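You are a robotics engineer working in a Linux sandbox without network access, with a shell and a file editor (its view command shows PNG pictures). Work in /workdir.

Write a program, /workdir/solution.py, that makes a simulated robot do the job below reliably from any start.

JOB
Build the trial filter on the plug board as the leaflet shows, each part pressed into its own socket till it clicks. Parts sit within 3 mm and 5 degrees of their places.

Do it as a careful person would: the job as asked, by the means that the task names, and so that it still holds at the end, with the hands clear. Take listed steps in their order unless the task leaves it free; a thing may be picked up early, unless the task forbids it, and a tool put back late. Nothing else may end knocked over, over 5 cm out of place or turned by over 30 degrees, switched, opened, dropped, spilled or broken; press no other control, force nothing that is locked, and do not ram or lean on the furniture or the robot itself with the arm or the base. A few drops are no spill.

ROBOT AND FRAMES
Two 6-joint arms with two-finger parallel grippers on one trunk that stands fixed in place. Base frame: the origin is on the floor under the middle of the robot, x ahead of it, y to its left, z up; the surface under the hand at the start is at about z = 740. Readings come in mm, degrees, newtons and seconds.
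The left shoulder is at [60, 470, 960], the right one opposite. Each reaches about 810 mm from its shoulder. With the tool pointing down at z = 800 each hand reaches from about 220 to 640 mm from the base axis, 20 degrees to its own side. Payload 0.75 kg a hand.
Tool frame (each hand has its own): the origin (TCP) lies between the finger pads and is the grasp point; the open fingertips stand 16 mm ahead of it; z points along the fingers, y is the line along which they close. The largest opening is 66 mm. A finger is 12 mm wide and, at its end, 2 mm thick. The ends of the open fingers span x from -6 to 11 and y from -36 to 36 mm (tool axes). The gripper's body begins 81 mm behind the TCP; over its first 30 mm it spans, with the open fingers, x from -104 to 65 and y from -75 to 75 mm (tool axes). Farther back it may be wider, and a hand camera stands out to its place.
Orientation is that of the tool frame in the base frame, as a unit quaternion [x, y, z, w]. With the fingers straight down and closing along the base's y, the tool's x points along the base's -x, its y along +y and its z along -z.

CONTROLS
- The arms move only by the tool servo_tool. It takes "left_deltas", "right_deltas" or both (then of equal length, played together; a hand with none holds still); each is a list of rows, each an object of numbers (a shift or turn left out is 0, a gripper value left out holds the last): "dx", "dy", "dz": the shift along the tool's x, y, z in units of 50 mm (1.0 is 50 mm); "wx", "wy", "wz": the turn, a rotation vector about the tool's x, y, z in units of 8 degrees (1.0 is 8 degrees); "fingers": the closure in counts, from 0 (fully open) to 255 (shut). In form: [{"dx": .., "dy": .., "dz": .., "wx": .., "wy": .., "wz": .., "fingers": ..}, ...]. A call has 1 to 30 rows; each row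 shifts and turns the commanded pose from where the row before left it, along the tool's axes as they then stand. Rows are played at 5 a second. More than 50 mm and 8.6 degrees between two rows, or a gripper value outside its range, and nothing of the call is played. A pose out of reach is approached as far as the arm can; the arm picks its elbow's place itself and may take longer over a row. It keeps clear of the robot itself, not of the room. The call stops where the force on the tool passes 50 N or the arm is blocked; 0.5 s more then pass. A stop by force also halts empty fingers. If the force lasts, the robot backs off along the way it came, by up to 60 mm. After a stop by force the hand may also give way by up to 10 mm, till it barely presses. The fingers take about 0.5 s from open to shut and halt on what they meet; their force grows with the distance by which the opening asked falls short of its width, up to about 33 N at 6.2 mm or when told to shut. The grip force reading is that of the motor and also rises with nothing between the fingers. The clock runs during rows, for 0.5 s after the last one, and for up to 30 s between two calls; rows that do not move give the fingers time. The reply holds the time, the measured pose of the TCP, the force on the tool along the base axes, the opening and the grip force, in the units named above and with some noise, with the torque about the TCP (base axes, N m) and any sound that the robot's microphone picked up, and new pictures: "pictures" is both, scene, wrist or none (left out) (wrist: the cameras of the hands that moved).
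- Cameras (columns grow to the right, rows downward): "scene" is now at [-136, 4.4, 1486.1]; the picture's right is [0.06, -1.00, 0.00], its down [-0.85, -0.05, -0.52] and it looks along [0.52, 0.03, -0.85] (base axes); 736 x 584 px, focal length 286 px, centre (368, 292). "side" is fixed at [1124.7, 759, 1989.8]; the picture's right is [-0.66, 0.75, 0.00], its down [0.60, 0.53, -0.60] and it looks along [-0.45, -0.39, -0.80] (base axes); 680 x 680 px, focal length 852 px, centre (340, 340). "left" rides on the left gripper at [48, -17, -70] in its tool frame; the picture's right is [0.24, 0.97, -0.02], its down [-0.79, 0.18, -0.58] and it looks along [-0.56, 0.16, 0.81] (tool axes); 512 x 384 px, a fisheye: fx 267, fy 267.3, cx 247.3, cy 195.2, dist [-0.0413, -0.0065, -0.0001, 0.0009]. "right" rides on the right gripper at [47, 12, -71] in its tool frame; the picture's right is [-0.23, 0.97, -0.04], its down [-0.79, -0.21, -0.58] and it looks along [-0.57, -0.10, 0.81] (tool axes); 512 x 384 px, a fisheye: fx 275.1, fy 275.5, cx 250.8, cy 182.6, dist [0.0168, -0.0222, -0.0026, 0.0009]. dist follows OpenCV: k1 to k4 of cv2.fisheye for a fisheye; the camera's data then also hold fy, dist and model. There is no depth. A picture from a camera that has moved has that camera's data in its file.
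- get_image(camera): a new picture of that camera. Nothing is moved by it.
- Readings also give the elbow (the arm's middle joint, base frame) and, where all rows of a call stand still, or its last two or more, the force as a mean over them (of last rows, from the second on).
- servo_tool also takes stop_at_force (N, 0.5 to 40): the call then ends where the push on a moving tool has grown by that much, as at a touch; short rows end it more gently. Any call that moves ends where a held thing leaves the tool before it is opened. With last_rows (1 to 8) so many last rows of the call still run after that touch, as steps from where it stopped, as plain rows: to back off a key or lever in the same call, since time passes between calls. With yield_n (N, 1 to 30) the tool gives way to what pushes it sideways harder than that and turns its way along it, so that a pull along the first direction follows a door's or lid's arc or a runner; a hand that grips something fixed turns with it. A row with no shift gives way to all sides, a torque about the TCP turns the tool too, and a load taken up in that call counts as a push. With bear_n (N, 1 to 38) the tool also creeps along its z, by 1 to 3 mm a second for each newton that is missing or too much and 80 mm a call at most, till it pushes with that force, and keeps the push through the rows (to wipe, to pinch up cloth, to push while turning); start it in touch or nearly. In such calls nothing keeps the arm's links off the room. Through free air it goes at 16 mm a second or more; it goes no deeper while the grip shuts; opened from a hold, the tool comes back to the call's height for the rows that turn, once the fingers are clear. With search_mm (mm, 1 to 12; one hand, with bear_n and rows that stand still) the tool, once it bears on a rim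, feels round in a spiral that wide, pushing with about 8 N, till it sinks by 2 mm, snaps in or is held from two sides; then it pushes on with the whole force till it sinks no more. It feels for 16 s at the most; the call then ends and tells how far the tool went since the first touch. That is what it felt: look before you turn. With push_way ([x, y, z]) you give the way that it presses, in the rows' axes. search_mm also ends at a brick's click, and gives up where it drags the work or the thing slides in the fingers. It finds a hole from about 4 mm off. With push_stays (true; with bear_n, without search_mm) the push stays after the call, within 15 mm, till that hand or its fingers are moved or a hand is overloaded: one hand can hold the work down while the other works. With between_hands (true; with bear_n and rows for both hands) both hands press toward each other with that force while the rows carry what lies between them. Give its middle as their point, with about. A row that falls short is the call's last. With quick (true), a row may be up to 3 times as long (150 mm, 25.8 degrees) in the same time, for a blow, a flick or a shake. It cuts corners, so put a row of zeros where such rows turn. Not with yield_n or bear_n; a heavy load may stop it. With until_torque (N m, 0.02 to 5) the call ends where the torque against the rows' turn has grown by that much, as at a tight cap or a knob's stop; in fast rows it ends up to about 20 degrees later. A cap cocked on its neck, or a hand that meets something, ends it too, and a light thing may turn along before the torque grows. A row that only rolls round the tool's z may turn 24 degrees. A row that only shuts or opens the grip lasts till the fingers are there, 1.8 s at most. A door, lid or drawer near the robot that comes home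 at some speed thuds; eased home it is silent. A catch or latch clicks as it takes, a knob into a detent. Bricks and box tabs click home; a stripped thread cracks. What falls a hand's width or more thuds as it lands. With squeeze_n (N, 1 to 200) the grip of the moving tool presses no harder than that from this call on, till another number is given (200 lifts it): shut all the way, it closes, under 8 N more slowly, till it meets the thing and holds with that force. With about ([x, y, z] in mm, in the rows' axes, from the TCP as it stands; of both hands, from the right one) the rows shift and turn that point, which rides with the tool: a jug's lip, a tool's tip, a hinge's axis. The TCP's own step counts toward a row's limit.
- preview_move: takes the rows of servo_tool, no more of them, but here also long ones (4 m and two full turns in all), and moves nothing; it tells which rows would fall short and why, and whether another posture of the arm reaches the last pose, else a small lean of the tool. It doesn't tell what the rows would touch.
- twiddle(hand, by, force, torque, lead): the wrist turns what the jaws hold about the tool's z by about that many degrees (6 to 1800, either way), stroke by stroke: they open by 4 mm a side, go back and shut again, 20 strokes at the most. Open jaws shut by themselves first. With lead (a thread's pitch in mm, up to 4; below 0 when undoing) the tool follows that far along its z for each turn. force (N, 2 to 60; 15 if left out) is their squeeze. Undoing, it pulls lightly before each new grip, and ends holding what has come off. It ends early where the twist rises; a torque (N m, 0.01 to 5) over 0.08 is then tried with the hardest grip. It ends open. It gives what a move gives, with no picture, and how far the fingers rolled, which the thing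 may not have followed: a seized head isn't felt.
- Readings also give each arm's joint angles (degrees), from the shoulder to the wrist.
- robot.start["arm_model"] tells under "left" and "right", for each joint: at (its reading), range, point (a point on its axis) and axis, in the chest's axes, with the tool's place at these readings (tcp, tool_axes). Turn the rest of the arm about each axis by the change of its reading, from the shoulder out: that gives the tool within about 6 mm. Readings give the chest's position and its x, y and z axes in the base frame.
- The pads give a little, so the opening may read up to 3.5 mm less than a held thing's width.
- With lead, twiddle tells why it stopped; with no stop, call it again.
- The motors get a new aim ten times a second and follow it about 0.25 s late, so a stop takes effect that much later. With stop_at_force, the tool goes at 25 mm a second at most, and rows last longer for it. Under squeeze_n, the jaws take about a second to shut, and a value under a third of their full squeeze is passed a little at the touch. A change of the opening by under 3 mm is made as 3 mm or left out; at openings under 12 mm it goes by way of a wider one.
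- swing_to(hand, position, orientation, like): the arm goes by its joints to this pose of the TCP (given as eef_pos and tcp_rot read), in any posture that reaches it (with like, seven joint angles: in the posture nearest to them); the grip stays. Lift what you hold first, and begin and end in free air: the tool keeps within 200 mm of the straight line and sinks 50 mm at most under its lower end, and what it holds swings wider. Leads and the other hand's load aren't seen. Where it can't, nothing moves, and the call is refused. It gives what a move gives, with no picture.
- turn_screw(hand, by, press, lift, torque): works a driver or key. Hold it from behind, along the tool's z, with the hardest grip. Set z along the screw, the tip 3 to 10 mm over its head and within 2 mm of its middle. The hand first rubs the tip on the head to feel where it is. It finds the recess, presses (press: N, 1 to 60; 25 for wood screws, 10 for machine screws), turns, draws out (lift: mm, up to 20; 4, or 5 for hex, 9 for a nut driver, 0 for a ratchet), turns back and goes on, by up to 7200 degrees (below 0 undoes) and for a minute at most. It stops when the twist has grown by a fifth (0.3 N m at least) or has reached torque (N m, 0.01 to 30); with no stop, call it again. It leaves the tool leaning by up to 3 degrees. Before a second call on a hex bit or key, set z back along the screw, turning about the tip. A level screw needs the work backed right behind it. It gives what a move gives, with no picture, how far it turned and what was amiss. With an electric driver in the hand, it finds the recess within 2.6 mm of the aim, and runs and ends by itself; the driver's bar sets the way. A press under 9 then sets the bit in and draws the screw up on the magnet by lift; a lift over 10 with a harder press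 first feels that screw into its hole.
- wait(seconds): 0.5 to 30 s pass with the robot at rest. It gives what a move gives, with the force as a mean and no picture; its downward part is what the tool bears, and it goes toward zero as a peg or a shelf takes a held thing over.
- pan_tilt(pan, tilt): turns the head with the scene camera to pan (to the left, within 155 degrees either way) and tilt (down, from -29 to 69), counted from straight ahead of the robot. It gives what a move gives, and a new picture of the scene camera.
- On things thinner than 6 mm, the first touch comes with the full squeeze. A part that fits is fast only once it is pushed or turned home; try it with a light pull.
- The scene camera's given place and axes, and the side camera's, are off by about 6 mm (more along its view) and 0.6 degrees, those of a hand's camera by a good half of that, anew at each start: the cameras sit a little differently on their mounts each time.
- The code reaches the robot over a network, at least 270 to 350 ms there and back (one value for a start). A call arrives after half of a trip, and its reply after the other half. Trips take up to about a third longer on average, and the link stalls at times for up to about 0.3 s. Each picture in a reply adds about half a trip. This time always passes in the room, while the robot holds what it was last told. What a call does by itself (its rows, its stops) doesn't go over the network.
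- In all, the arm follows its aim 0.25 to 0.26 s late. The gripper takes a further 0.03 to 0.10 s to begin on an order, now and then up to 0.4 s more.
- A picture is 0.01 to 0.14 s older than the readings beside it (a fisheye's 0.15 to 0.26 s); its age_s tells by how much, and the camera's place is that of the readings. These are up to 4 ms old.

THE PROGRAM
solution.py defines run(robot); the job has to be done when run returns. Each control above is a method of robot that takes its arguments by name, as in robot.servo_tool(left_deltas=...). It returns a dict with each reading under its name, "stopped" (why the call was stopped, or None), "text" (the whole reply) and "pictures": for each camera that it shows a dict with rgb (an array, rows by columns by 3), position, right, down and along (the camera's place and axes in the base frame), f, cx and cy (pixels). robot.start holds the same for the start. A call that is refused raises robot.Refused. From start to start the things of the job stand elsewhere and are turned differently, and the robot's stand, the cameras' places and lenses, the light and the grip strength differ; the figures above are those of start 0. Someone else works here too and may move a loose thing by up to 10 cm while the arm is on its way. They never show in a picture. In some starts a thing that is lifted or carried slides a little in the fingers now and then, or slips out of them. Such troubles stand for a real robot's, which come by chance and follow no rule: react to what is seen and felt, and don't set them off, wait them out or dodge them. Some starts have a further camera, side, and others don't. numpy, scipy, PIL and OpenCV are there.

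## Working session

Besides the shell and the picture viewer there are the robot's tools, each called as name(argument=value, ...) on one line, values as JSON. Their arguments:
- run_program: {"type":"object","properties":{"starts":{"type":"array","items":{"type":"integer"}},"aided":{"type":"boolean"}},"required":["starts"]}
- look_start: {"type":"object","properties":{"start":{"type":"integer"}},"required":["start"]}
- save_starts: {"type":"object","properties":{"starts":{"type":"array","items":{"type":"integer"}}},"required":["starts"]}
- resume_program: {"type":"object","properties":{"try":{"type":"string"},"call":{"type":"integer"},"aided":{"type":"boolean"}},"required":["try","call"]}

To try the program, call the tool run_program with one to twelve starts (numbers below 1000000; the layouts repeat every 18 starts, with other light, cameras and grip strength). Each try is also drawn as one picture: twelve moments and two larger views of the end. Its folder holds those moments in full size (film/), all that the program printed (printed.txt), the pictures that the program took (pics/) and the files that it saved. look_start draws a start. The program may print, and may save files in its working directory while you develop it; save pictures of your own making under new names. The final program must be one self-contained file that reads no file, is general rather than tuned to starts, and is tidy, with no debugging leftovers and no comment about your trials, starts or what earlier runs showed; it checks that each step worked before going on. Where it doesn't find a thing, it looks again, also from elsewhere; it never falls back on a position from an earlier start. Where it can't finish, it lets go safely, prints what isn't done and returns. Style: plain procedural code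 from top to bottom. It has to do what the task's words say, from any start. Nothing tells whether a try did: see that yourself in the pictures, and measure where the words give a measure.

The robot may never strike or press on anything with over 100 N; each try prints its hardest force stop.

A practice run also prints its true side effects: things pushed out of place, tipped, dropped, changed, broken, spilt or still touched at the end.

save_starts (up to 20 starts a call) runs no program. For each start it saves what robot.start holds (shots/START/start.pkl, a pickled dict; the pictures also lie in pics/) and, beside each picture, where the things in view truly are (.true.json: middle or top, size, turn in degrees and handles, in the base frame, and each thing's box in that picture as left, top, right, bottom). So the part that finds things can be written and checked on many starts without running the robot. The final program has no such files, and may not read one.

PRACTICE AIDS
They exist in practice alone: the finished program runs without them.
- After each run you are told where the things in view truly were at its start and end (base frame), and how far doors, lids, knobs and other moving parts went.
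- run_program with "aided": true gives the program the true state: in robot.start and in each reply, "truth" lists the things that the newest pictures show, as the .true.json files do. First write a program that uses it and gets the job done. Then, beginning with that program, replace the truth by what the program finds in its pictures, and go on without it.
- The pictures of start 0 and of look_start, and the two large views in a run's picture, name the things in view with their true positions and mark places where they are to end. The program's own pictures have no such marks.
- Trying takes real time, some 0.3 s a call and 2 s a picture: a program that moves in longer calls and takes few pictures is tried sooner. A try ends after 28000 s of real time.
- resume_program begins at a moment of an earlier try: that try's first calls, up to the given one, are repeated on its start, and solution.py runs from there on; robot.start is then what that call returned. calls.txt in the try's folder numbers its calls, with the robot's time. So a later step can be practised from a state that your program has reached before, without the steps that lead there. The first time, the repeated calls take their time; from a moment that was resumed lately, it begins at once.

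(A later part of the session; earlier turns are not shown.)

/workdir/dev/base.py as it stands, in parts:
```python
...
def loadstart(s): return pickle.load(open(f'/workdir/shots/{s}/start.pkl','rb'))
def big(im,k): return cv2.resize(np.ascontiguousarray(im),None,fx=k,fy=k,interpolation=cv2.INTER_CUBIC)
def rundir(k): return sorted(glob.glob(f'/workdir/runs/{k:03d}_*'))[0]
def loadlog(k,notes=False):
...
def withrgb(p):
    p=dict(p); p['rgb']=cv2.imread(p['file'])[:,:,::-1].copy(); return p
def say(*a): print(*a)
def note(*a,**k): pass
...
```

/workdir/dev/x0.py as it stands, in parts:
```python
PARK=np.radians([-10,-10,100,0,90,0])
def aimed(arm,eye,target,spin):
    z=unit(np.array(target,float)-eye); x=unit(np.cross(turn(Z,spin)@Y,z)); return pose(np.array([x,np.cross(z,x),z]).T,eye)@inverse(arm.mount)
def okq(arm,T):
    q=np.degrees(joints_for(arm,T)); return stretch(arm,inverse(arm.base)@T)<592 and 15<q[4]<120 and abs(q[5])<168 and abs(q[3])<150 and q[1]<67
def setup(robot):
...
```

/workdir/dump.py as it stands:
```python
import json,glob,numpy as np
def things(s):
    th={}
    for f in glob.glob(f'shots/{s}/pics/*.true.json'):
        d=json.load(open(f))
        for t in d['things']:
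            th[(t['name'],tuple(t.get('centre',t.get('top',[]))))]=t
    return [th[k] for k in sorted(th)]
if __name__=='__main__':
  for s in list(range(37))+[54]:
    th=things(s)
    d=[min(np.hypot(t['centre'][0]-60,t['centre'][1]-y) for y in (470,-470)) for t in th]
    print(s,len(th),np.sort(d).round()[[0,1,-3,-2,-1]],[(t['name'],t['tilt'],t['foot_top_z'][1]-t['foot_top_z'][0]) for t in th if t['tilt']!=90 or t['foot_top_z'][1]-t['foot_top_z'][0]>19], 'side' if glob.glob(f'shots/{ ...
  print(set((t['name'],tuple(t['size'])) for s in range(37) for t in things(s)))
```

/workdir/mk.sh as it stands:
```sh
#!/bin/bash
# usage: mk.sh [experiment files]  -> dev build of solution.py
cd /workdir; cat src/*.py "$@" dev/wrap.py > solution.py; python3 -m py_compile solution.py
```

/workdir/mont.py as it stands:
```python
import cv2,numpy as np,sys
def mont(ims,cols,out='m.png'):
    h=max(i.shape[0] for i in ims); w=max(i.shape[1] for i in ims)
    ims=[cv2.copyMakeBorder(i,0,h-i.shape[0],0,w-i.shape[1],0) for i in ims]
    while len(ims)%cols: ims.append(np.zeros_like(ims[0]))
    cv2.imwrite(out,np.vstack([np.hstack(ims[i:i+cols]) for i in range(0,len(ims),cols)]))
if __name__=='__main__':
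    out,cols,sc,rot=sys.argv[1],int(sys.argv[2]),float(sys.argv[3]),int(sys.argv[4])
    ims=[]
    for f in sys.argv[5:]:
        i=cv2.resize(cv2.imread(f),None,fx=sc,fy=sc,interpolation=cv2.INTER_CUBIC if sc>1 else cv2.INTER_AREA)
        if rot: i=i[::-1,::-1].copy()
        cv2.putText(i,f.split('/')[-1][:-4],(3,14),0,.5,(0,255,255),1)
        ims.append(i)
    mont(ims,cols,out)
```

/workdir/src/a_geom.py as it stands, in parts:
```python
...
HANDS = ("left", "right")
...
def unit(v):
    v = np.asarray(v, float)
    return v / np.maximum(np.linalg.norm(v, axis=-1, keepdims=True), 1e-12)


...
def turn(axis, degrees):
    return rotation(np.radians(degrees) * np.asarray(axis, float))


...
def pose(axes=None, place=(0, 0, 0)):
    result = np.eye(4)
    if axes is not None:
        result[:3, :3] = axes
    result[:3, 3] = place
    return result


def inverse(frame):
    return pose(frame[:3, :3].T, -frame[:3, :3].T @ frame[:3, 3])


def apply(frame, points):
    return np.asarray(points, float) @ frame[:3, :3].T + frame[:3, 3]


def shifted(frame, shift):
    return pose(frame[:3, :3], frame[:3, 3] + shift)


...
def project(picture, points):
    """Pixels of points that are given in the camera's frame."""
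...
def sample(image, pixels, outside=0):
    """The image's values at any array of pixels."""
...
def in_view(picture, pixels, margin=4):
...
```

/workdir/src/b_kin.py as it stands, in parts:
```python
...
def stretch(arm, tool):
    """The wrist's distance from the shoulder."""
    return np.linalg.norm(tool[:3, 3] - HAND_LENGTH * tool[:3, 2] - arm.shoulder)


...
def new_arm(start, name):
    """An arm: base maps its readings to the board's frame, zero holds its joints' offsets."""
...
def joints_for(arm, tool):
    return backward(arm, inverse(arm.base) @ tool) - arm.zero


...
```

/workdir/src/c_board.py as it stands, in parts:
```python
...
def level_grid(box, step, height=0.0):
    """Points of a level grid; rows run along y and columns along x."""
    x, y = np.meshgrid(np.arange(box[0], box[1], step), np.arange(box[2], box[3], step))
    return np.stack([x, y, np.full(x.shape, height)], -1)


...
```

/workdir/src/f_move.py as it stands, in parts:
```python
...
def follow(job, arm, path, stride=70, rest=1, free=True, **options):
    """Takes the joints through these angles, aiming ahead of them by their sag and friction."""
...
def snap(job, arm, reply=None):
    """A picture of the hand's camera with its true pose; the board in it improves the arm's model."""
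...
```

View /workdir/m.png

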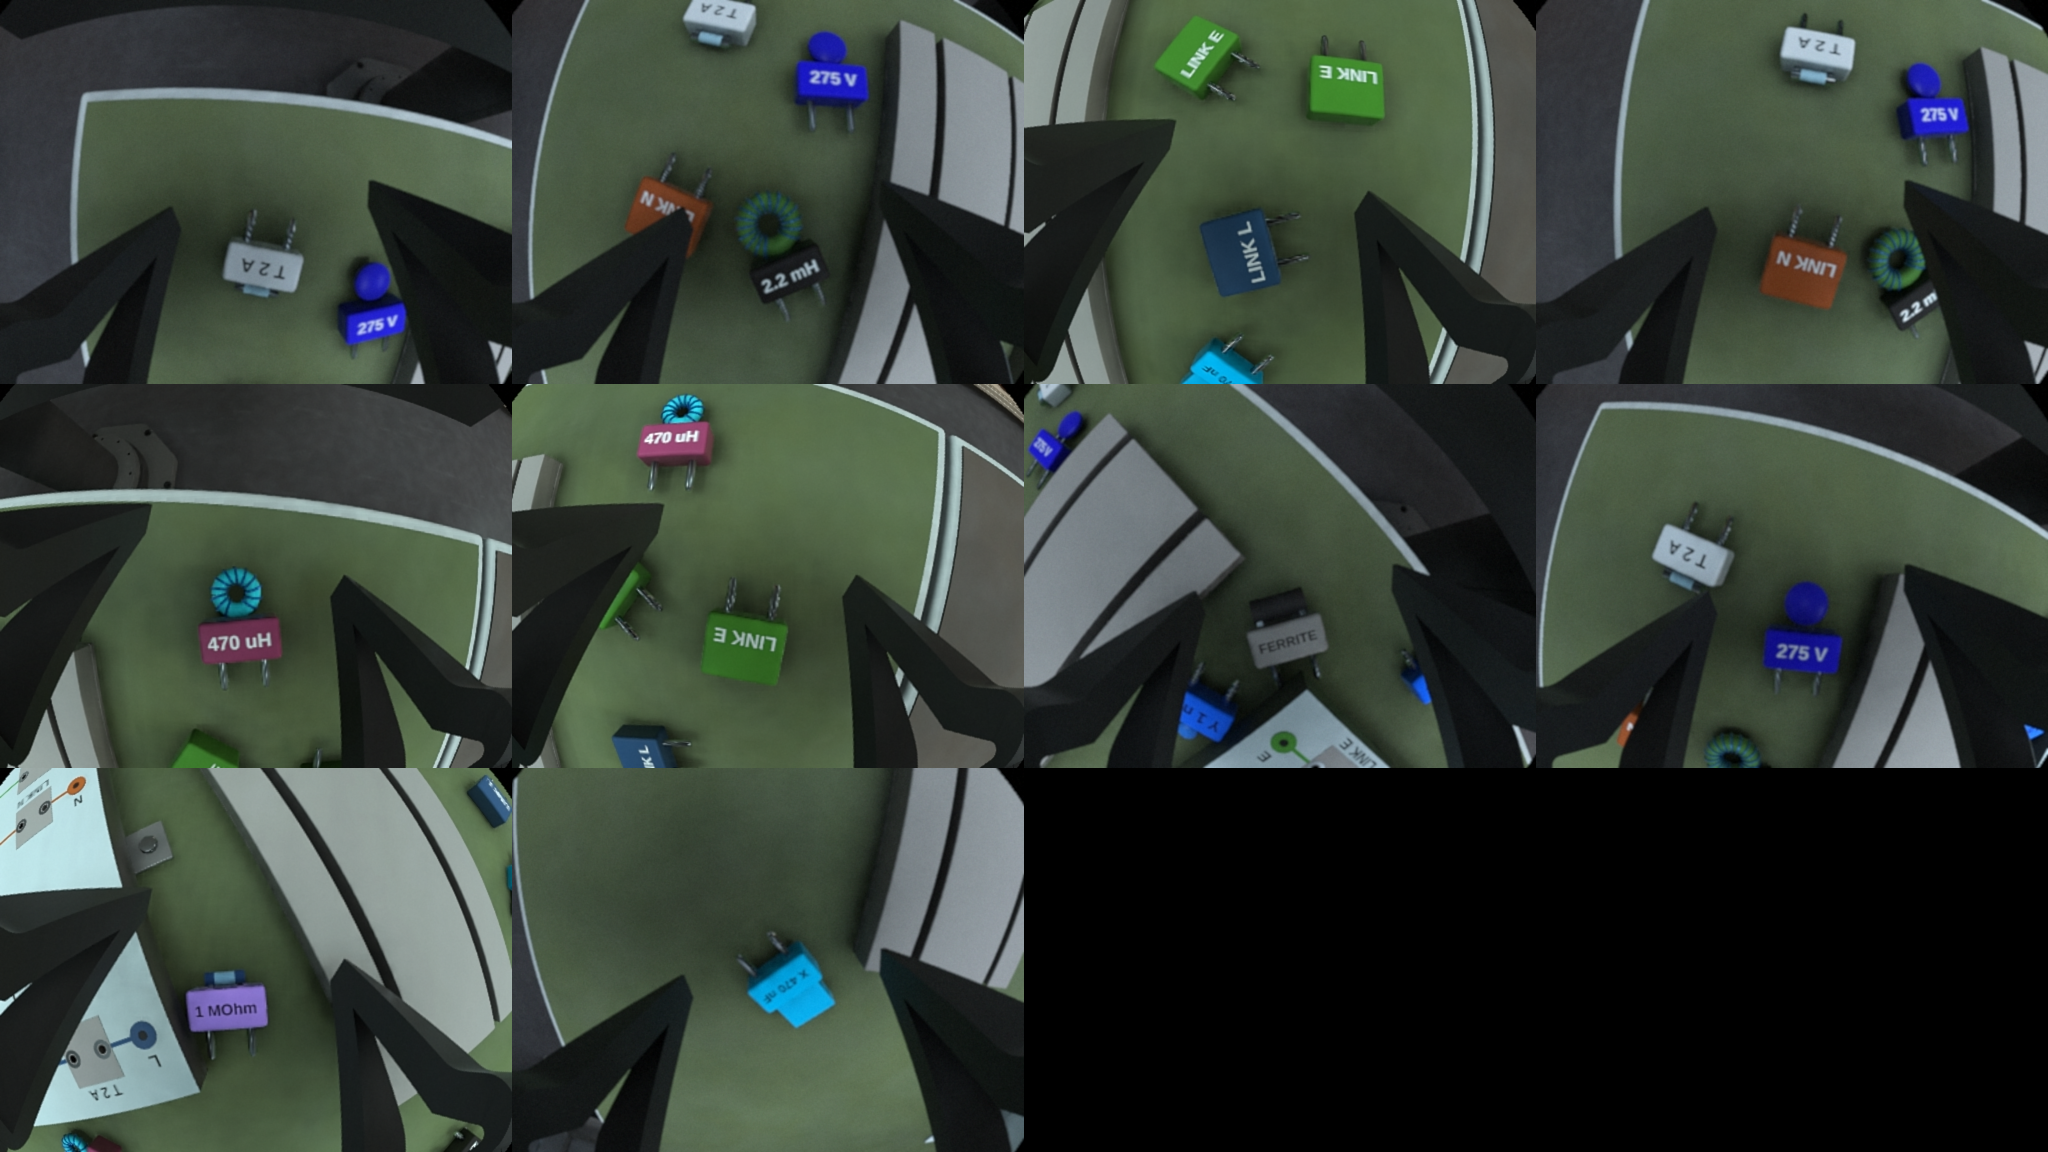

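View /workdir/start0/pics/000_scene.png

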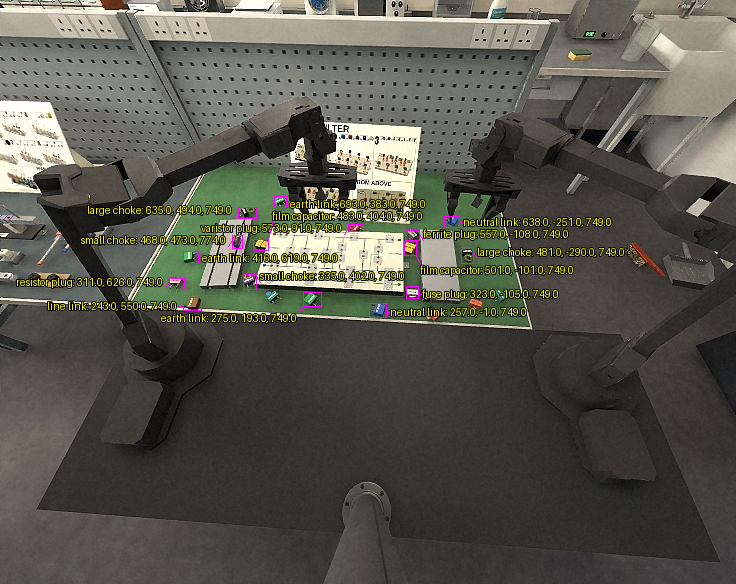

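View /workdir/start0/pics/000_side.png

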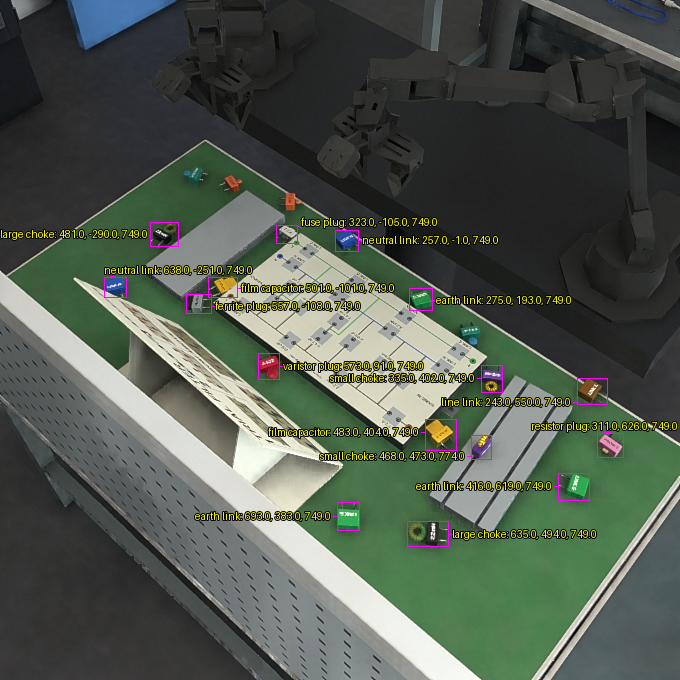

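```bash
cd /workdir && cat >> dev/base.py <<'E'
def show(ims,cols,out='m.png'): mont([np.ascontiguousarray(np.clip(i if i.ndim==3 else np.dstack([i]*3),0,255).astype(np.uint8)[:,:,::-1]) for i in ims],cols,out)
def label(im,t,at=(3,12),col=(255,255,0)):
    im=np.ascontiguousarray(im); cv2.putText(im,str(t),at,0,.42,col,1,cv2.LINE_AA); return im
E
cat > dev/t10.py <<'E'
from base import *
L=loadlog(9,notes=True)
ims=[];pic=None;out=[]
for e in L:
    if e[1]!='note':
        for c,p in e[3]['pictures'].items(): pic=p
    elif e[2]=='snap': pic['pose']=e[3]['pose']; pic['matches']=e[3]['matches']
    elif e[2]=='part':
        t=e[3]['t']; print({k:v for k,v in t.items() if k not in('box',)},e[3]['P'],pic['matches']); out.append((pic,t,e[3]['P'],e[3]['base']))
pickle.dump(out,open('dev/close.pkl','wb'))
E
python3 dev/t10.py
```

```text
{'name': 'fuse plug', 'centre': [292.0, -455.0, 755.0], 'size': [34.0, 17.0, 40.0], 'yaw': 80.0, 'tilt': 90, 'foot_top_z': [746.0, 763.0]} [ 493.06 -145.97  -17.85] 0
{'name': 'large choke', 'centre': [411.0, -407.0, 755.0], 'size': [34.0, 17.0, 64.0], 'yaw': -58.0, 'tilt': 90, 'foot_top_z': [746.0, 764.0]} [445.5  -26.79 -17.36] 0
{'name': 'line link', 'centre': [456.0, 506.0, 755.0], 'size': [34.0, 17.0, 43.0], 'yaw': 21.0, 'tilt': 90, 'foot_top_z': [746.0, 763.0]} [-485.95    2.28  -15.34] 0
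{'name': 'neutral link', 'centre': [394.0, -461.0, 755.0], 'size': [34.0, 17.0, 43.0], 'yaw': 75.0, 'tilt': 90, 'foot_top_z': [746.0, 763.0]} [499.43 -43.99 -17.68] 0
{'name': 'small choke', 'centre': [294.0, 484.0, 755.0], 'size': [34.0, 17.0, 55.0], 'yaw': -81.0, 'tilt': 90, 'foot_top_z': [746.0, 763.0]} [-458.21 -158.83  -16.67] 0
{'name': 'earth link', 'centre': [374.0, 538.0, 755.0], 'size': [34.0, 17.0, 43.0], 'yaw': 93.0, 'tilt': 90, 'foot_top_z': [746.0, 763.0]} [-515.01  -80.8   -16.08] 0
{'name': 'ferrite plug', 'centre': [297.0, -212.0, 755.0], 'size': [34.0, 17.0, 45.0], 'yaw': -28.0, 'tilt': 90, 'foot_top_z': [746.0, 763.0]} [ 250.08 -140.07  -16.56] 0
{'name': 'varistor plug', 'centre': [323.0, -397.0, 755.0], 'size': [34.0, 17.0, 55.0], 'yaw': -82.0, 'tilt': 90, 'foot_top_z': [746.0, 763.0]} [ 435.17 -114.75  -17.48] 0
{'name': 'resistor plug', 'centre': [523.0, 272.0, 755.0], 'size': [34.0, 17.0, 40.0], 'yaw': -107.0, 'tilt': 90, 'foot_top_z': [746.0, 763.0]} [-254.47   77.54  -14.4 ] 0
{'name': 'film capacitor', 'centre': [578.0, -403.0, 755.0], 'size': [34.0, 17.0, 52.0], 'yaw': 136.0, 'tilt': 90, 'foot_top_z': [746.0, 764.0]} [442.12 140.22 -17.02] 0
```

```bash
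cd /workdir && cat > dev/t11.py <<'E'
from base import *
out=pickle.load(open('dev/close.pkl','rb'))
ims=[]
for pic,t,P,base in out:
    p=withrgb(pic)
    d=base[:3,:3]@turn(Z,t['yaw'])@X; d=unit(d*[1,1,0]); x=np.cross(d,Z)
    s=np.arange(-30,30,1/6); v=np.arange(40,-40,-1/6)
    G=np.r_[P[:2],-16.5]+s[None,:,None]*x+v[:,None,None]*d
    im=sample(p['rgb'],project(p,apply(inverse(p['pose']),G)))
    im=(255*(im/255.)**.6).astype(np.uint8)
    ims.append(label(im,t['name']+str((p['pose'][:3,3]-P)@np.array([x,d,Z]).T)))
show(ims,5)
E
python3 dev/t11.py
```

```text
(no output)
```

View /workdir/m.png

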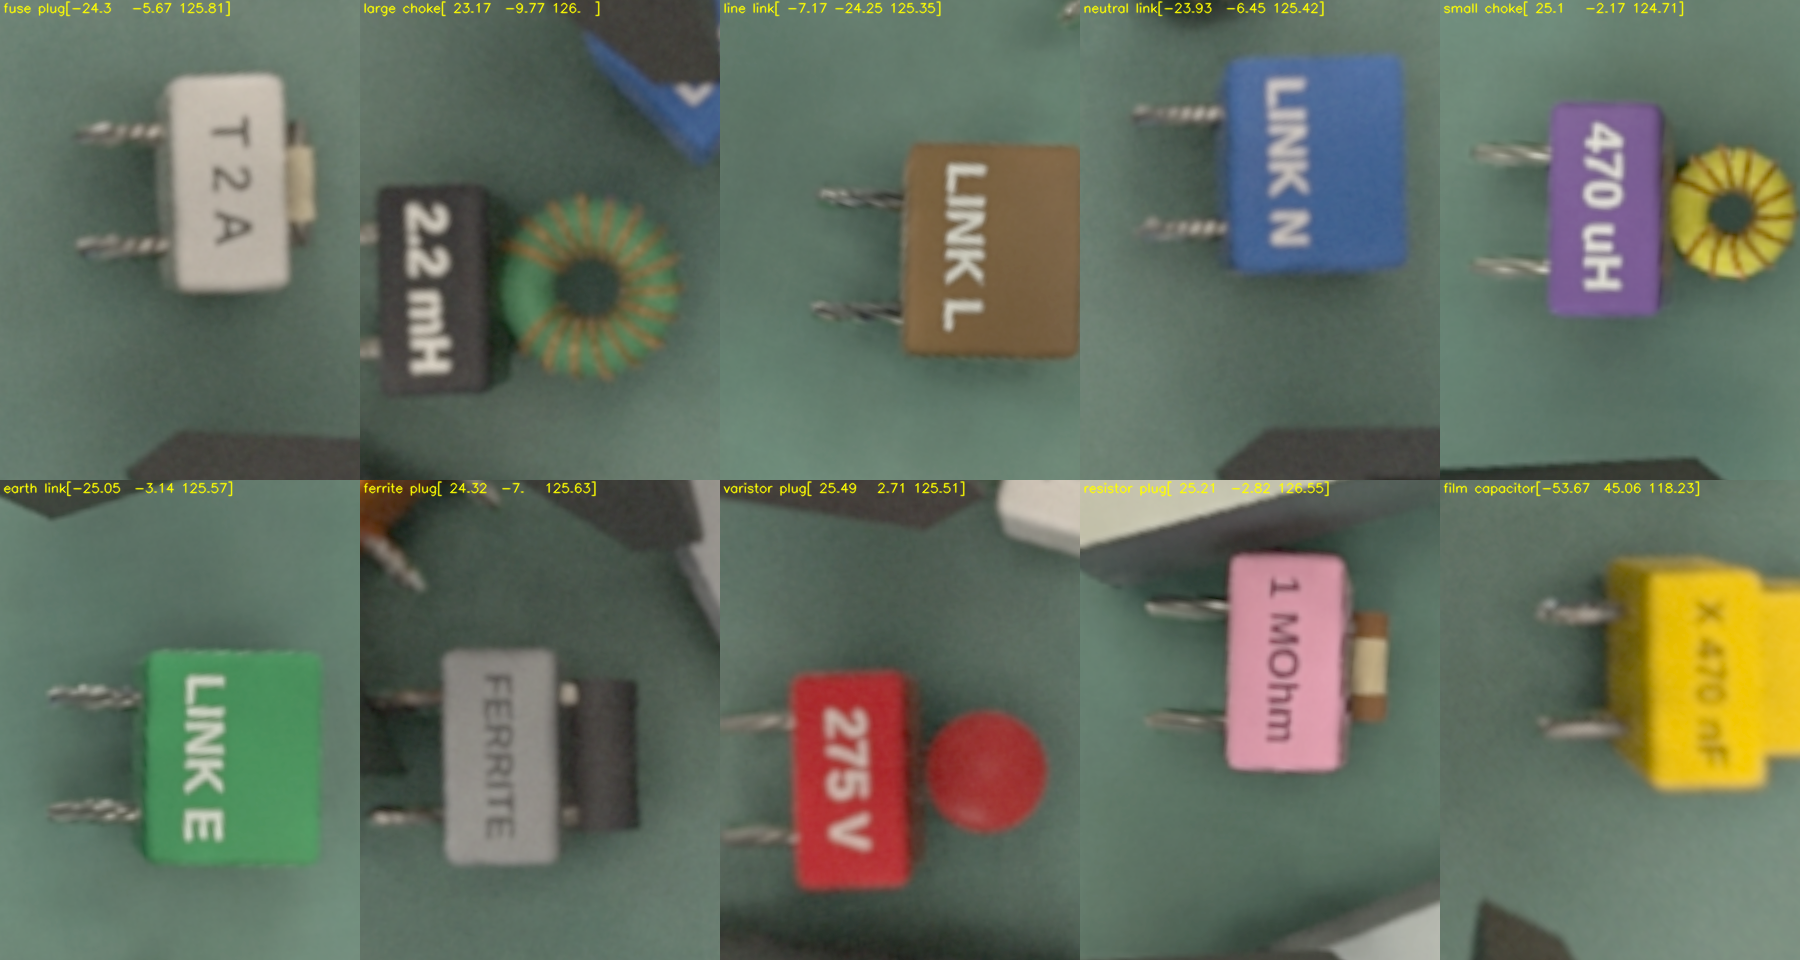

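```bash
cd /workdir && cat > dev/e7.py <<'E'
def polar(a,r,w,z,tilt=0,spin=0):
    sh=apply(a.base,a.shoulder); d=unit((a.base[:3,:3]@turn(Z,a.side*w)@X)*[1,1,0])
    R=np.array([-d,np.cross(-Z,-d),-Z]).T
    return pose(R@turn(Y,-tilt)@turn(Z,spin),sh*[1,1,0]+r*d+z*Z)
def run(robot):
    job=setup(robot); L,R=job.arms
    for a in job.arms:
        for r,w in ((250,-15),(250,20),(300,55),(480,58),(460,35),(460,12),(460,-12)):
            T=polar(a,r,w,215,tilt=5 if r>400 else 0); say(np.degrees(joints_for(a,T)),okq(a,T))
            if okq(a,T): snap(job,a,follow(job,a,[joints_for(a,T)],rest=2,pictures='wrist'))
        follow(job,a,[PARK])
    robot.get_image(camera='scene')
    note('arms',arms=[{k:v for k,v in vars(a).items() if k!='lens'} for a in job.arms])
    if robot.start['head pan, tilt'][0]!=3.5: return
    for spin in (0,90):
        T=polar(L,500,62,40,spin=spin); say(np.degrees(joints_for(L,T)))
        follow(job,L,[joints_for(L,shifted(T,60*Z)),joints_for(L,T)],gap=34)
        for dist,h in ((150,25),(230,70)):
            d=unit((apply(R.base,R.shoulder)-T[:3,3])*[1,1,0]); d=X
            V=aimed(R,T[:3,3]+dist*d+(h+40)*Z,T[:3,3]-(dist*.15-h)*Z,90); say(okq(R,V),np.degrees(joints_for(R,V)),V[:3,3])
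            if stretch(R,inverse(R.base)@V)<590: snap(job,R,follow(job,R,[joints_for(R,shifted(V,[40,0,40])),joints_for(R,V)],rest=2,pictures='wrist'))
E
./mk.sh dev/x0.py dev/e7.py; python3 - <<'E'
import sys; sys.path.insert(0,'/workdir/dev')
from base import *
exec(open('dev/x0.py').read()); exec(open('dev/e7.py').read())
s=loadstart(0); print([k for k in s]); print(s['head pan, tilt'])
B=pickle.load(open('dev/boards.pkl','rb'))[0]
L,R=[new_arm(s,h) for h in HANDS]
L.base=R.base=inverse(B)
for r,w in ((250,-15),(250,20),(300,55),(480,58),(460,35),(460,12),(460,-12)):
    T=polar(L,r,w,215,tilt=5 if r>400 else 0); say(np.degrees(joints_for(L,T)),okq(L,T),T[:3,3])
T=polar(L,500,62,40); print(T)
for dist,h in ((150,25),(230,70)):
    V=aimed(R,T[:3,3]+dist*X+(h+40)*Z,T[:3,3]-(dist*.15-h)*Z,90); say(okq(R,V),np.degrees(joints_for(R,V)),V[:3,3])
E
```

```text
['stopped', 'text', 'time', 'left_eef_pos', 'left_tcp_rot', 'left_ft_force', 'left_moment', 'left_finger_gap', 'left_grasp_force', 'left_joint angles', 'left_elbow', 'right_eef_pos', 'right_tcp_rot', 'right_ft_force', 'right_moment', 'right_finger_gap', 'right_grasp_force', 'right_joint angles', 'right_elbow', 'chest position', 'chest axes', 'head pan, tilt', 'pictures', 'arm_model']
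[3.5, 58.7]
[-15.   -18.37 124.61  -0.    73.76   0.  ] True [-384.6  -145.42  215.  ]
[ 20.   -18.37 124.61  -0.    73.76   0.  ] True [-234.39 -151.98  215.  ]
[ 55.    -8.87 115.53  -0.    73.34  -0.  ] True [ -74.15 -214.83  215.  ]
[58.   21.44 75.96 -0.   77.6   0.  ] True [  87.16 -132.54  215.  ]
[35.   17.44 82.07 -0.   75.5  -0.  ] True [-56.05 -10.09 215.  ]
[12.   17.44 82.07 -0.   75.5   0.  ] True [-224.26   63.05  215.  ]
[-12.    17.44  82.07  -0.    75.5    0.  ] True [-415.54   63.05  215.  ]
[[  -0.88   -0.47    0.    121.57]
 [  -0.47    0.88    0.   -152.16]
 [   0.      0.     -1.     40.  ]
 [   0.      0.      0.      1.  ]]
True [ 54.28  24.08 108.97  41.61  24.71 -83.22] [ 193.18 -148.22   70.47]
True [  44.93    8.55  123.42   52.97   29.64 -100.54] [ 270.63 -148.22  121.97]
```

```bash
cd /workdir && sed -i 's/polar(L,500,62,40/polar(L,480,62,40/; s/((150,25),(230,70))/((180,40),(280,110))/' dev/e7.py && ./mk.sh dev/x0.py dev/e7.py
```

```text
(no output)
```

run_program(starts=[0,1,2,4,5,28])

```text
start 0: the program ran to its end; ended at 133 s after 46 calls; force stops 0; side effects: none; picture: runs/010_start0/film.png
truly, at the start (base frame, mm): fuse plug middle [323.0, -105.0, 749.0], turned -90.0 degrees; large choke middle [481.0, -290.0, 749.0], turned -82.0 degrees; small choke middle [335.0, 402.0, 749.0], turned 122.0 degrees; line link middle [243.0, 550.0, 749.0], turned 3.0 degrees; neutral link middle [638.0, -251.0, 749.0], turned -30.0 degrees; large choke middle [635.0, 494.0, 749.0], turned 34.0 degrees; small choke middle [468.0, 473.0, 774.0], turned -179.0 degrees; neutral link middle [257.0, -1.0, 749.0], turned -14.0 degrees; earth link middle [693.0, 383.0, 749.0], turned 128.0 degrees; ferrite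 plug middle [557.0, -108.0, 749.0], turned 38.0 degrees; earth link middle [275.0, 193.0, 749.0], turned 151.0 degrees; earth link middle [416.0, 619.0, 749.0], turned -162.0 degrees; varistor plug middle [573.0, 91.0, 749.0], turned 155.0 degrees; resistor plug middle [311.0, 626.0, 749.0], turned 89.0 degrees; film capacitor middle [501.0, -101.0, 749.0], turned -108.0 degrees; film capacitor middle [483.0, 404.0, 749.0], turned -11.0 degrees
truly, at the end (base frame, mm): fuse plug middle [323.0, -105.0, 749.0], turned -90.0 degrees; large choke middle [481.0, -290.0, 749.0], turned -82.0 degrees; small choke middle [335.0, 402.0, 749.0], turned 122.0 degrees; line link middle [243.0, 550.0, 749.0], turned 3.0 degrees; neutral link middle [638.0, -251.0, 749.0], turned -30.0 degrees; large choke middle [635.0, 494.0, 749.0], turned 34.0 degrees; small choke middle [468.0, 473.0, 774.0], turned -179.0 degrees; neutral link middle [257.0, -1.0, 749.0], turned -14.0 degrees; earth link middle [693.0, 383.0, 749.0], turned 128.0 degrees; ferrite plug middle [557.0, -108.0, 749.0], turned 38.0 degrees; earth link middle [275.0, 193.0, 749.0], turned 151.0 degrees; earth link middle [416.0, 619.0, 749.0], turned -162.0 degrees; varistor plug middle [573.0, 91.0, 749.0], turned 155.0 degrees; resistor plug middle [311.0, 626.0, 749.0], turned 89.0 degrees; film capacitor middle [501.0, -101.0, 749.0], turned -108.0 degrees; film capacitor middle [483.0, 404.0, 749.0], turned -11.0 degrees
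calls 46 pics 38 real 113s cpu 4s

start 1: the program ran to its end; ended at 114 s after 41 calls; force stops 0; side effects: none; picture: runs/010_start1/film.png
truly, at the start (base frame, mm): fuse plug middle [522.0, -448.0, 756.0], turned 65.0 degrees; large choke middle [693.0, -242.0, 756.0], turned -5.0 degrees; small choke middle [680.0, 361.0, 756.0], turned 72.0 degrees; line link middle [604.0, 51.0, 756.0], turned 78.0 degrees; neutral link middle [333.0, -251.0, 756.0], turned -164.0 degrees; large choke middle [560.0, 247.0, 756.0], turned -10.0 degrees; small choke middle [527.0, 440.0, 756.0], turned -133.0 degrees; neutral link middle [372.0, -306.0, 775.0], turned -174.0 degrees; earth link middle [591.0, 330.0, 756.0], turned 123.0 degrees; ferrite plug middle [612.0, -146.0, 756.0], turned -71.0 degrees; earth link middle [354.0, 504.0, 756.0], turned -119.0 degrees; earth link middle [298.0, 260.0, 756.0], turned 84.0 degrees; varistor plug middle [604.0, -62.0, 756.0], turned -84.0 degrees; resistor plug middle [420.0, 481.0, 756.0], turned 5.0 degrees; film capacitor middle [287.0, -311.0, 756.0], turned 11.0 degrees; film capacitor middle [233.0, 285.0, 756.0], turned 167.0 degrees
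truly, at the end (base frame, mm): fuse plug middle [522.0, -448.0, 756.0], turned 65.0 degrees; large choke middle [693.0, -242.0, 756.0], turned -5.0 degrees; small choke middle [680.0, 361.0, 756.0], turned 72.0 degrees; line link middle [604.0, 51.0, 756.0], turned 78.0 degrees; neutral link middle [333.0, -251.0, 756.0], turned -164.0 degrees; large choke middle [560.0, 247.0, 756.0], turned -10.0 degrees; small choke middle [527.0, 440.0, 756.0], turned -133.0 degrees; neutral link middle [372.0, -306.0, 775.0], turned -174.0 degrees; earth link middle [591.0, 330.0, 756.0], turned 123.0 degrees; ferrite plug middle [612.0, -146.0, 756.0], turned -71.0 degrees; earth link middle [354.0, 504.0, 756.0], turned -119.0 degrees; earth link middle [298.0, 260.0, 756.0], turned 84.0 degrees; varistor plug middle [604.0, -62.0, 756.0], turned -84.0 degrees; resistor plug middle [420.0, 481.0, 756.0], turned 5.0 degrees; film capacitor middle [287.0, -311.0, 756.0], turned 11.0 degrees; film capacitor middle [233.0, 285.0, 756.0], turned 167.0 degrees
calls 41 pics 35 real 99s cpu 4s

start 2: the program ran to its end; ended at 118 s after 41 calls; force stops 0; side effects: none; picture: runs/010_start2/film.png
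truly, at the start (base frame, mm): fuse plug middle [304.0, -514.0, 758.0], turned 157.0 degrees; large choke middle [263.0, -338.0, 758.0], turned -1.0 degrees; small choke middle [688.0, 399.0, 758.0], turned -118.0 degrees; line link middle [623.0, 356.0, 758.0], turned 2.0 degrees; neutral link middle [674.0, -411.0, 758.0], turned -149.0 degrees; large choke middle [368.0, 398.0, 758.0], turned -105.0 degrees; small choke middle [330.0, 229.0, 758.0], turned -72.0 degrees; neutral link middle [476.0, -278.0, 758.0], turned -75.0 degrees; earth link middle [328.0, 476.0, 758.0], turned -11.0 degrees; ferrite plug middle [272.0, 3.0, 758.0], turned 171.0 degrees; earth link middle [567.0, 201.0, 758.0], turned -1.0 degrees; earth link middle [446.0, 230.0, 758.0], turned 120.0 degrees; varistor plug middle [384.0, -451.0, 758.0], turned -117.0 degrees; resistor plug middle [482.0, 456.0, 758.0], turned -139.0 degrees; film capacitor middle [398.0, -281.0, 760.0], turned 3.0 degrees; film capacitor middle [252.0, 135.0, 758.0], turned -131.0 degrees
truly, at the end (base frame, mm): fuse plug middle [304.0, -514.0, 758.0], turned 157.0 degrees; large choke middle [263.0, -338.0, 758.0], turned -1.0 degrees; small choke middle [688.0, 399.0, 758.0], turned -118.0 degrees; line link middle [623.0, 356.0, 758.0], turned 2.0 degrees; neutral link middle [674.0, -411.0, 758.0], turned -149.0 degrees; large choke middle [368.0, 398.0, 758.0], turned -105.0 degrees; small choke middle [330.0, 229.0, 758.0], turned -72.0 degrees; neutral link middle [476.0, -278.0, 758.0], turned -75.0 degrees; earth link middle [328.0, 476.0, 758.0], turned -11.0 degrees; ferrite plug middle [272.0, 3.0, 758.0], turned 171.0 degrees; earth link middle [567.0, 201.0, 758.0], turned -1.0 degrees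; earth link middle [446.0, 230.0, 758.0], turned 120.0 degrees; varistor plug middle [384.0, -451.0, 758.0], turned -117.0 degrees; resistor plug middle [482.0, 456.0, 758.0], turned -139.0 degrees; film capacitor middle [398.0, -281.0, 760.0], turned 3.0 degrees; film capacitor middle [252.0, 135.0, 758.0], turned -131.0 degrees
calls 41 pics 35 real 102s cpu 4s

start 4: the program ran to its end; ended at 117 s after 41 calls; force stops 0; side effects: none; picture: runs/010_start4/film.png
truly, at the start (base frame, mm): fuse plug middle [403.0, -298.0, 756.0], turned -140.0 degrees; large choke middle [213.0, -245.0, 753.0], turned -102.0 degrees; small choke middle [682.0, 400.0, 753.0], turned -83.0 degrees; line link middle [652.0, 184.0, 753.0], turned 13.0 degrees; neutral link middle [240.0, -321.0, 753.0], turned -160.0 degrees; large choke middle [390.0, 214.0, 753.0], turned -105.0 degrees; small choke middle [645.0, 332.0, 753.0], turned 120.0 degrees; neutral link middle [312.0, -297.0, 753.0], turned 17.0 degrees; earth link middle [289.0, 412.0, 753.0], turned -148.0 degrees; ferrite plug middle [441.0, -542.0, 753.0], turned -125.0 degrees; earth link middle [254.0, 186.0, 753.0], turned -92.0 degrees; earth link middle [480.0, 211.0, 753.0], turned -73.0 degrees; varistor plug middle [416.0, -483.0, 753.0], turned 22.0 degrees; resistor plug middle [400.0, 399.0, 753.0], turned 103.0 degrees; film capacitor middle [617.0, -433.0, 753.0], turned -11.0 degrees; film capacitor middle [235.0, 131.0, 753.0], turned -95.0 degrees
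truly, at the end (base frame, mm): fuse plug middle [403.0, -298.0, 756.0], turned -140.0 degrees; large choke middle [213.0, -245.0, 753.0], turned -102.0 degrees; small choke middle [682.0, 400.0, 753.0], turned -83.0 degrees; line link middle [652.0, 184.0, 753.0], turned 13.0 degrees; neutral link middle [240.0, -321.0, 753.0], turned -160.0 degrees; large choke middle [390.0, 214.0, 753.0], turned -105.0 degrees; small choke middle [645.0, 332.0, 753.0], turned 120.0 degrees; neutral link middle [312.0, -297.0, 753.0], turned 17.0 degrees; earth link middle [289.0, 412.0, 753.0], turned -148.0 degrees; ferrite plug middle [441.0, -542.0, 753.0], turned -125.0 degrees; earth link middle [254.0, 186.0, 753.0], turned -92.0 degrees; earth link middle [480.0, 211.0, 753.0], turned -73.0 degrees; varistor plug middle [416.0, -483.0, 753.0], turned 22.0 degrees; resistor plug middle [400.0, 399.0, 753.0], turned 103.0 degrees; film capacitor middle [617.0, -433.0, 753.0], turned -11.0 degrees; film capacitor middle [235.0, 131.0, 753.0], turned -95.0 degrees
calls 41 pics 35 real 100s cpu 4s

start 5: the program ran to its end; ended at 117 s after 41 calls; force stops 0; side effects: none; picture: runs/010_start5/film.png
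truly, at the start (base frame, mm): fuse plug middle [376.0, -187.0, 756.0], turned -71.0 degrees; large choke middle [677.0, -385.0, 756.0], turned -49.0 degrees; small choke middle [408.0, 569.0, 756.0], turned 67.0 degrees; line link middle [312.0, 556.0, 756.0], turned -96.0 degrees; neutral link middle [266.0, -326.0, 756.0], turned -17.0 degrees; large choke middle [686.0, 377.0, 756.0], turned 115.0 degrees; small choke middle [498.0, 318.0, 756.0], turned 71.0 degrees; neutral link middle [443.0, -193.0, 757.0], turned -176.0 degrees; earth link middle [334.0, 410.0, 775.0], turned 4.0 degrees; ferrite plug middle [266.0, -258.0, 756.0], turned -147.0 degrees; earth link middle [611.0, 544.0, 756.0], turned -101.0 degrees; earth link middle [295.0, 349.0, 756.0], turned 123.0 degrees; varistor plug middle [668.0, -225.0, 756.0], turned 167.0 degrees; resistor plug middle [294.0, 152.0, 756.0], turned 74.0 degrees; film capacitor middle [528.0, -386.0, 756.0], turned -82.0 degrees; film capacitor middle [371.0, 498.0, 756.0], turned -108.0 degrees
truly, at the end (base frame, mm): fuse plug middle [376.0, -187.0, 756.0], turned -71.0 degrees; large choke middle [677.0, -385.0, 756.0], turned -49.0 degrees; small choke middle [408.0, 569.0, 756.0], turned 67.0 degrees; line link middle [312.0, 556.0, 756.0], turned -96.0 degrees; neutral link middle [266.0, -326.0, 756.0], turned -17.0 degrees; large choke middle [686.0, 377.0, 756.0], turned 115.0 degrees; small choke middle [498.0, 318.0, 756.0], turned 71.0 degrees; neutral link middle [443.0, -193.0, 757.0], turned -176.0 degrees; earth link middle [334.0, 410.0, 775.0], turned 4.0 degrees; ferrite plug middle [266.0, -258.0, 756.0], turned -147.0 degrees; earth link middle [611.0, 544.0, 756.0], turned -101.0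 degrees; earth link middle [295.0, 349.0, 756.0], turned 123.0 degrees; varistor plug middle [668.0, -225.0, 756.0], turned 167.0 degrees; resistor plug middle [294.0, 152.0, 756.0], turned 74.0 degrees; film capacitor middle [528.0, -386.0, 756.0], turned -82.0 degrees; film capacitor middle [371.0, 498.0, 756.0], turned -108.0 degrees
calls 41 pics 35 real 100s cpu 4s

start 28: the program ran to its end; ended at 119 s after 41 calls; force stops 0; side effects: none; picture: runs/010_start28/film.png
truly, at the start (base frame, mm): fuse plug middle [278.0, -224.0, 750.0], turned -155.0 degrees; large choke middle [254.0, -293.0, 750.0], turned 139.0 degrees; small choke middle [316.0, 120.0, 750.0], turned 152.0 degrees; line link middle [303.0, 228.0, 750.0], turned 91.0 degrees; neutral link middle [473.0, -220.0, 759.0], turned 166.0 degrees; large choke middle [385.0, 506.0, 750.0], turned -5.0 degrees; small choke middle [307.0, 357.0, 750.0], turned 157.0 degrees; neutral link middle [570.0, -217.0, 750.0], turned 0.0 degrees; earth link middle [682.0, 369.0, 750.0], turned -103.0 degrees; ferrite plug middle [289.0, 52.0, 750.0], turned -85.0 degrees; earth link middle [536.0, 511.0, 750.0], turned -58.0 degrees; earth link middle [601.0, 246.0, 750.0], turned -21.0 degrees; varistor plug middle [422.0, -374.0, 750.0], turned -85.0 degrees; resistor plug middle [293.0, 519.0, 750.0], turned 99.0 degrees; film capacitor middle [274.0, -97.0, 750.0], turned 165.0 degrees; film capacitor middle [624.0, 288.0, 750.0], turned -90.0 degrees
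truly, at the end (base frame, mm): fuse plug middle [278.0, -224.0, 750.0], turned -155.0 degrees; large choke middle [254.0, -293.0, 750.0], turned 139.0 degrees; small choke middle [316.0, 120.0, 750.0], turned 152.0 degrees; line link middle [303.0, 228.0, 750.0], turned 91.0 degrees; neutral link middle [473.0, -220.0, 759.0], turned 166.0 degrees; large choke middle [385.0, 506.0, 750.0], turned -5.0 degrees; small choke middle [307.0, 357.0, 750.0], turned 157.0 degrees; neutral link middle [570.0, -217.0, 750.0], turned 0.0 degrees; earth link middle [682.0, 369.0, 750.0], turned -103.0 degrees; ferrite plug middle [289.0, 52.0, 750.0], turned -85.0 degrees; earth link middle [536.0, 511.0, 750.0], turned -58.0 degrees; earth link middle [601.0, 246.0, 750.0], turned -21.0 degrees; varistor plug middle [422.0, -374.0, 750.0], turned -85.0 degrees; resistor plug middle [293.0, 519.0, 750.0], turned 99.0 degrees; film capacitor middle [274.0, -97.0, 750.0], turned 165.0 degrees; film capacitor middle [624.0, 288.0, 750.0], turned -90.0 degrees
calls 41 pics 35 real 100s cpu 4s
```

```bash
cd /workdir && python3 - <<'E'
s=open('dev/base.py').read()
s=s.replace("def rundir(k): return sorted(glob.glob(f'/workdir/runs/{k:03d}_*'))[0]","def rundir(k): return sorted(glob.glob(f'/workdir/runs/{k[0]:03d}_start{k[1]}' if isinstance(k,tuple) else f'/workdir/runs/{k:03d}_*'))[0]")
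s+='''
def snaps(k,rgb=True):
    out=[];last={}
    for e in loadlog(k,notes=True):
        if e[1]!='note': last.update(e[3]['pictures'])
        elif e[2]=='snap':
            p=last[e[3]['hand']]; p=withrgb(p) if rgb else dict(p); p.update(e[3]); out.append(p)
    return out
def notes(k,tag): return [dict(e[3],call=e[0]) for e in loadlog(k,notes=True) if e[1]=='note' and e[2]==tag]
def gam(im,g=.6): return (255*(np.clip(im,0,255)/255.)**g).astype(np.uint8)
'''
open('dev/base.py','w').write(s)
E
cat > dev/t12.py <<'E'
from base import *
ims=[]
for s in (0,1,2,4,5,28):
    S=snaps((10,s))[:30]; 
    G=level_grid((-620,620,-300,340),1.25,-8)[::-1]
    best=np.zeros(G.shape[:2]); im=np.zeros(G.shape,np.uint8)
    for h in HANDS:
        P=[p for p in S if p['hand']==h]
        mx=np.percentile([p['rgb'].max(2) for p in P],85,axis=0); free=cv2.erode((mx>70).astype(np.uint8),np.ones((9,9)))
        for p in P:
            c=apply(inverse(p['pose']),G); px=project(p,c); d=np.linalg.norm(c,axis=-1)
            w=in_view(p,px)*sample(free,px)*(p['pose'][2,3]+8)/d**2
            im[w>best]=sample(p['rgb'],px)[w>best]; best=np.maximum(w,best)
    ims.append(label(gam(im,.8),s))
show(ims,2)
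E
python3 dev/t12.py
```

```text
(no output)
```

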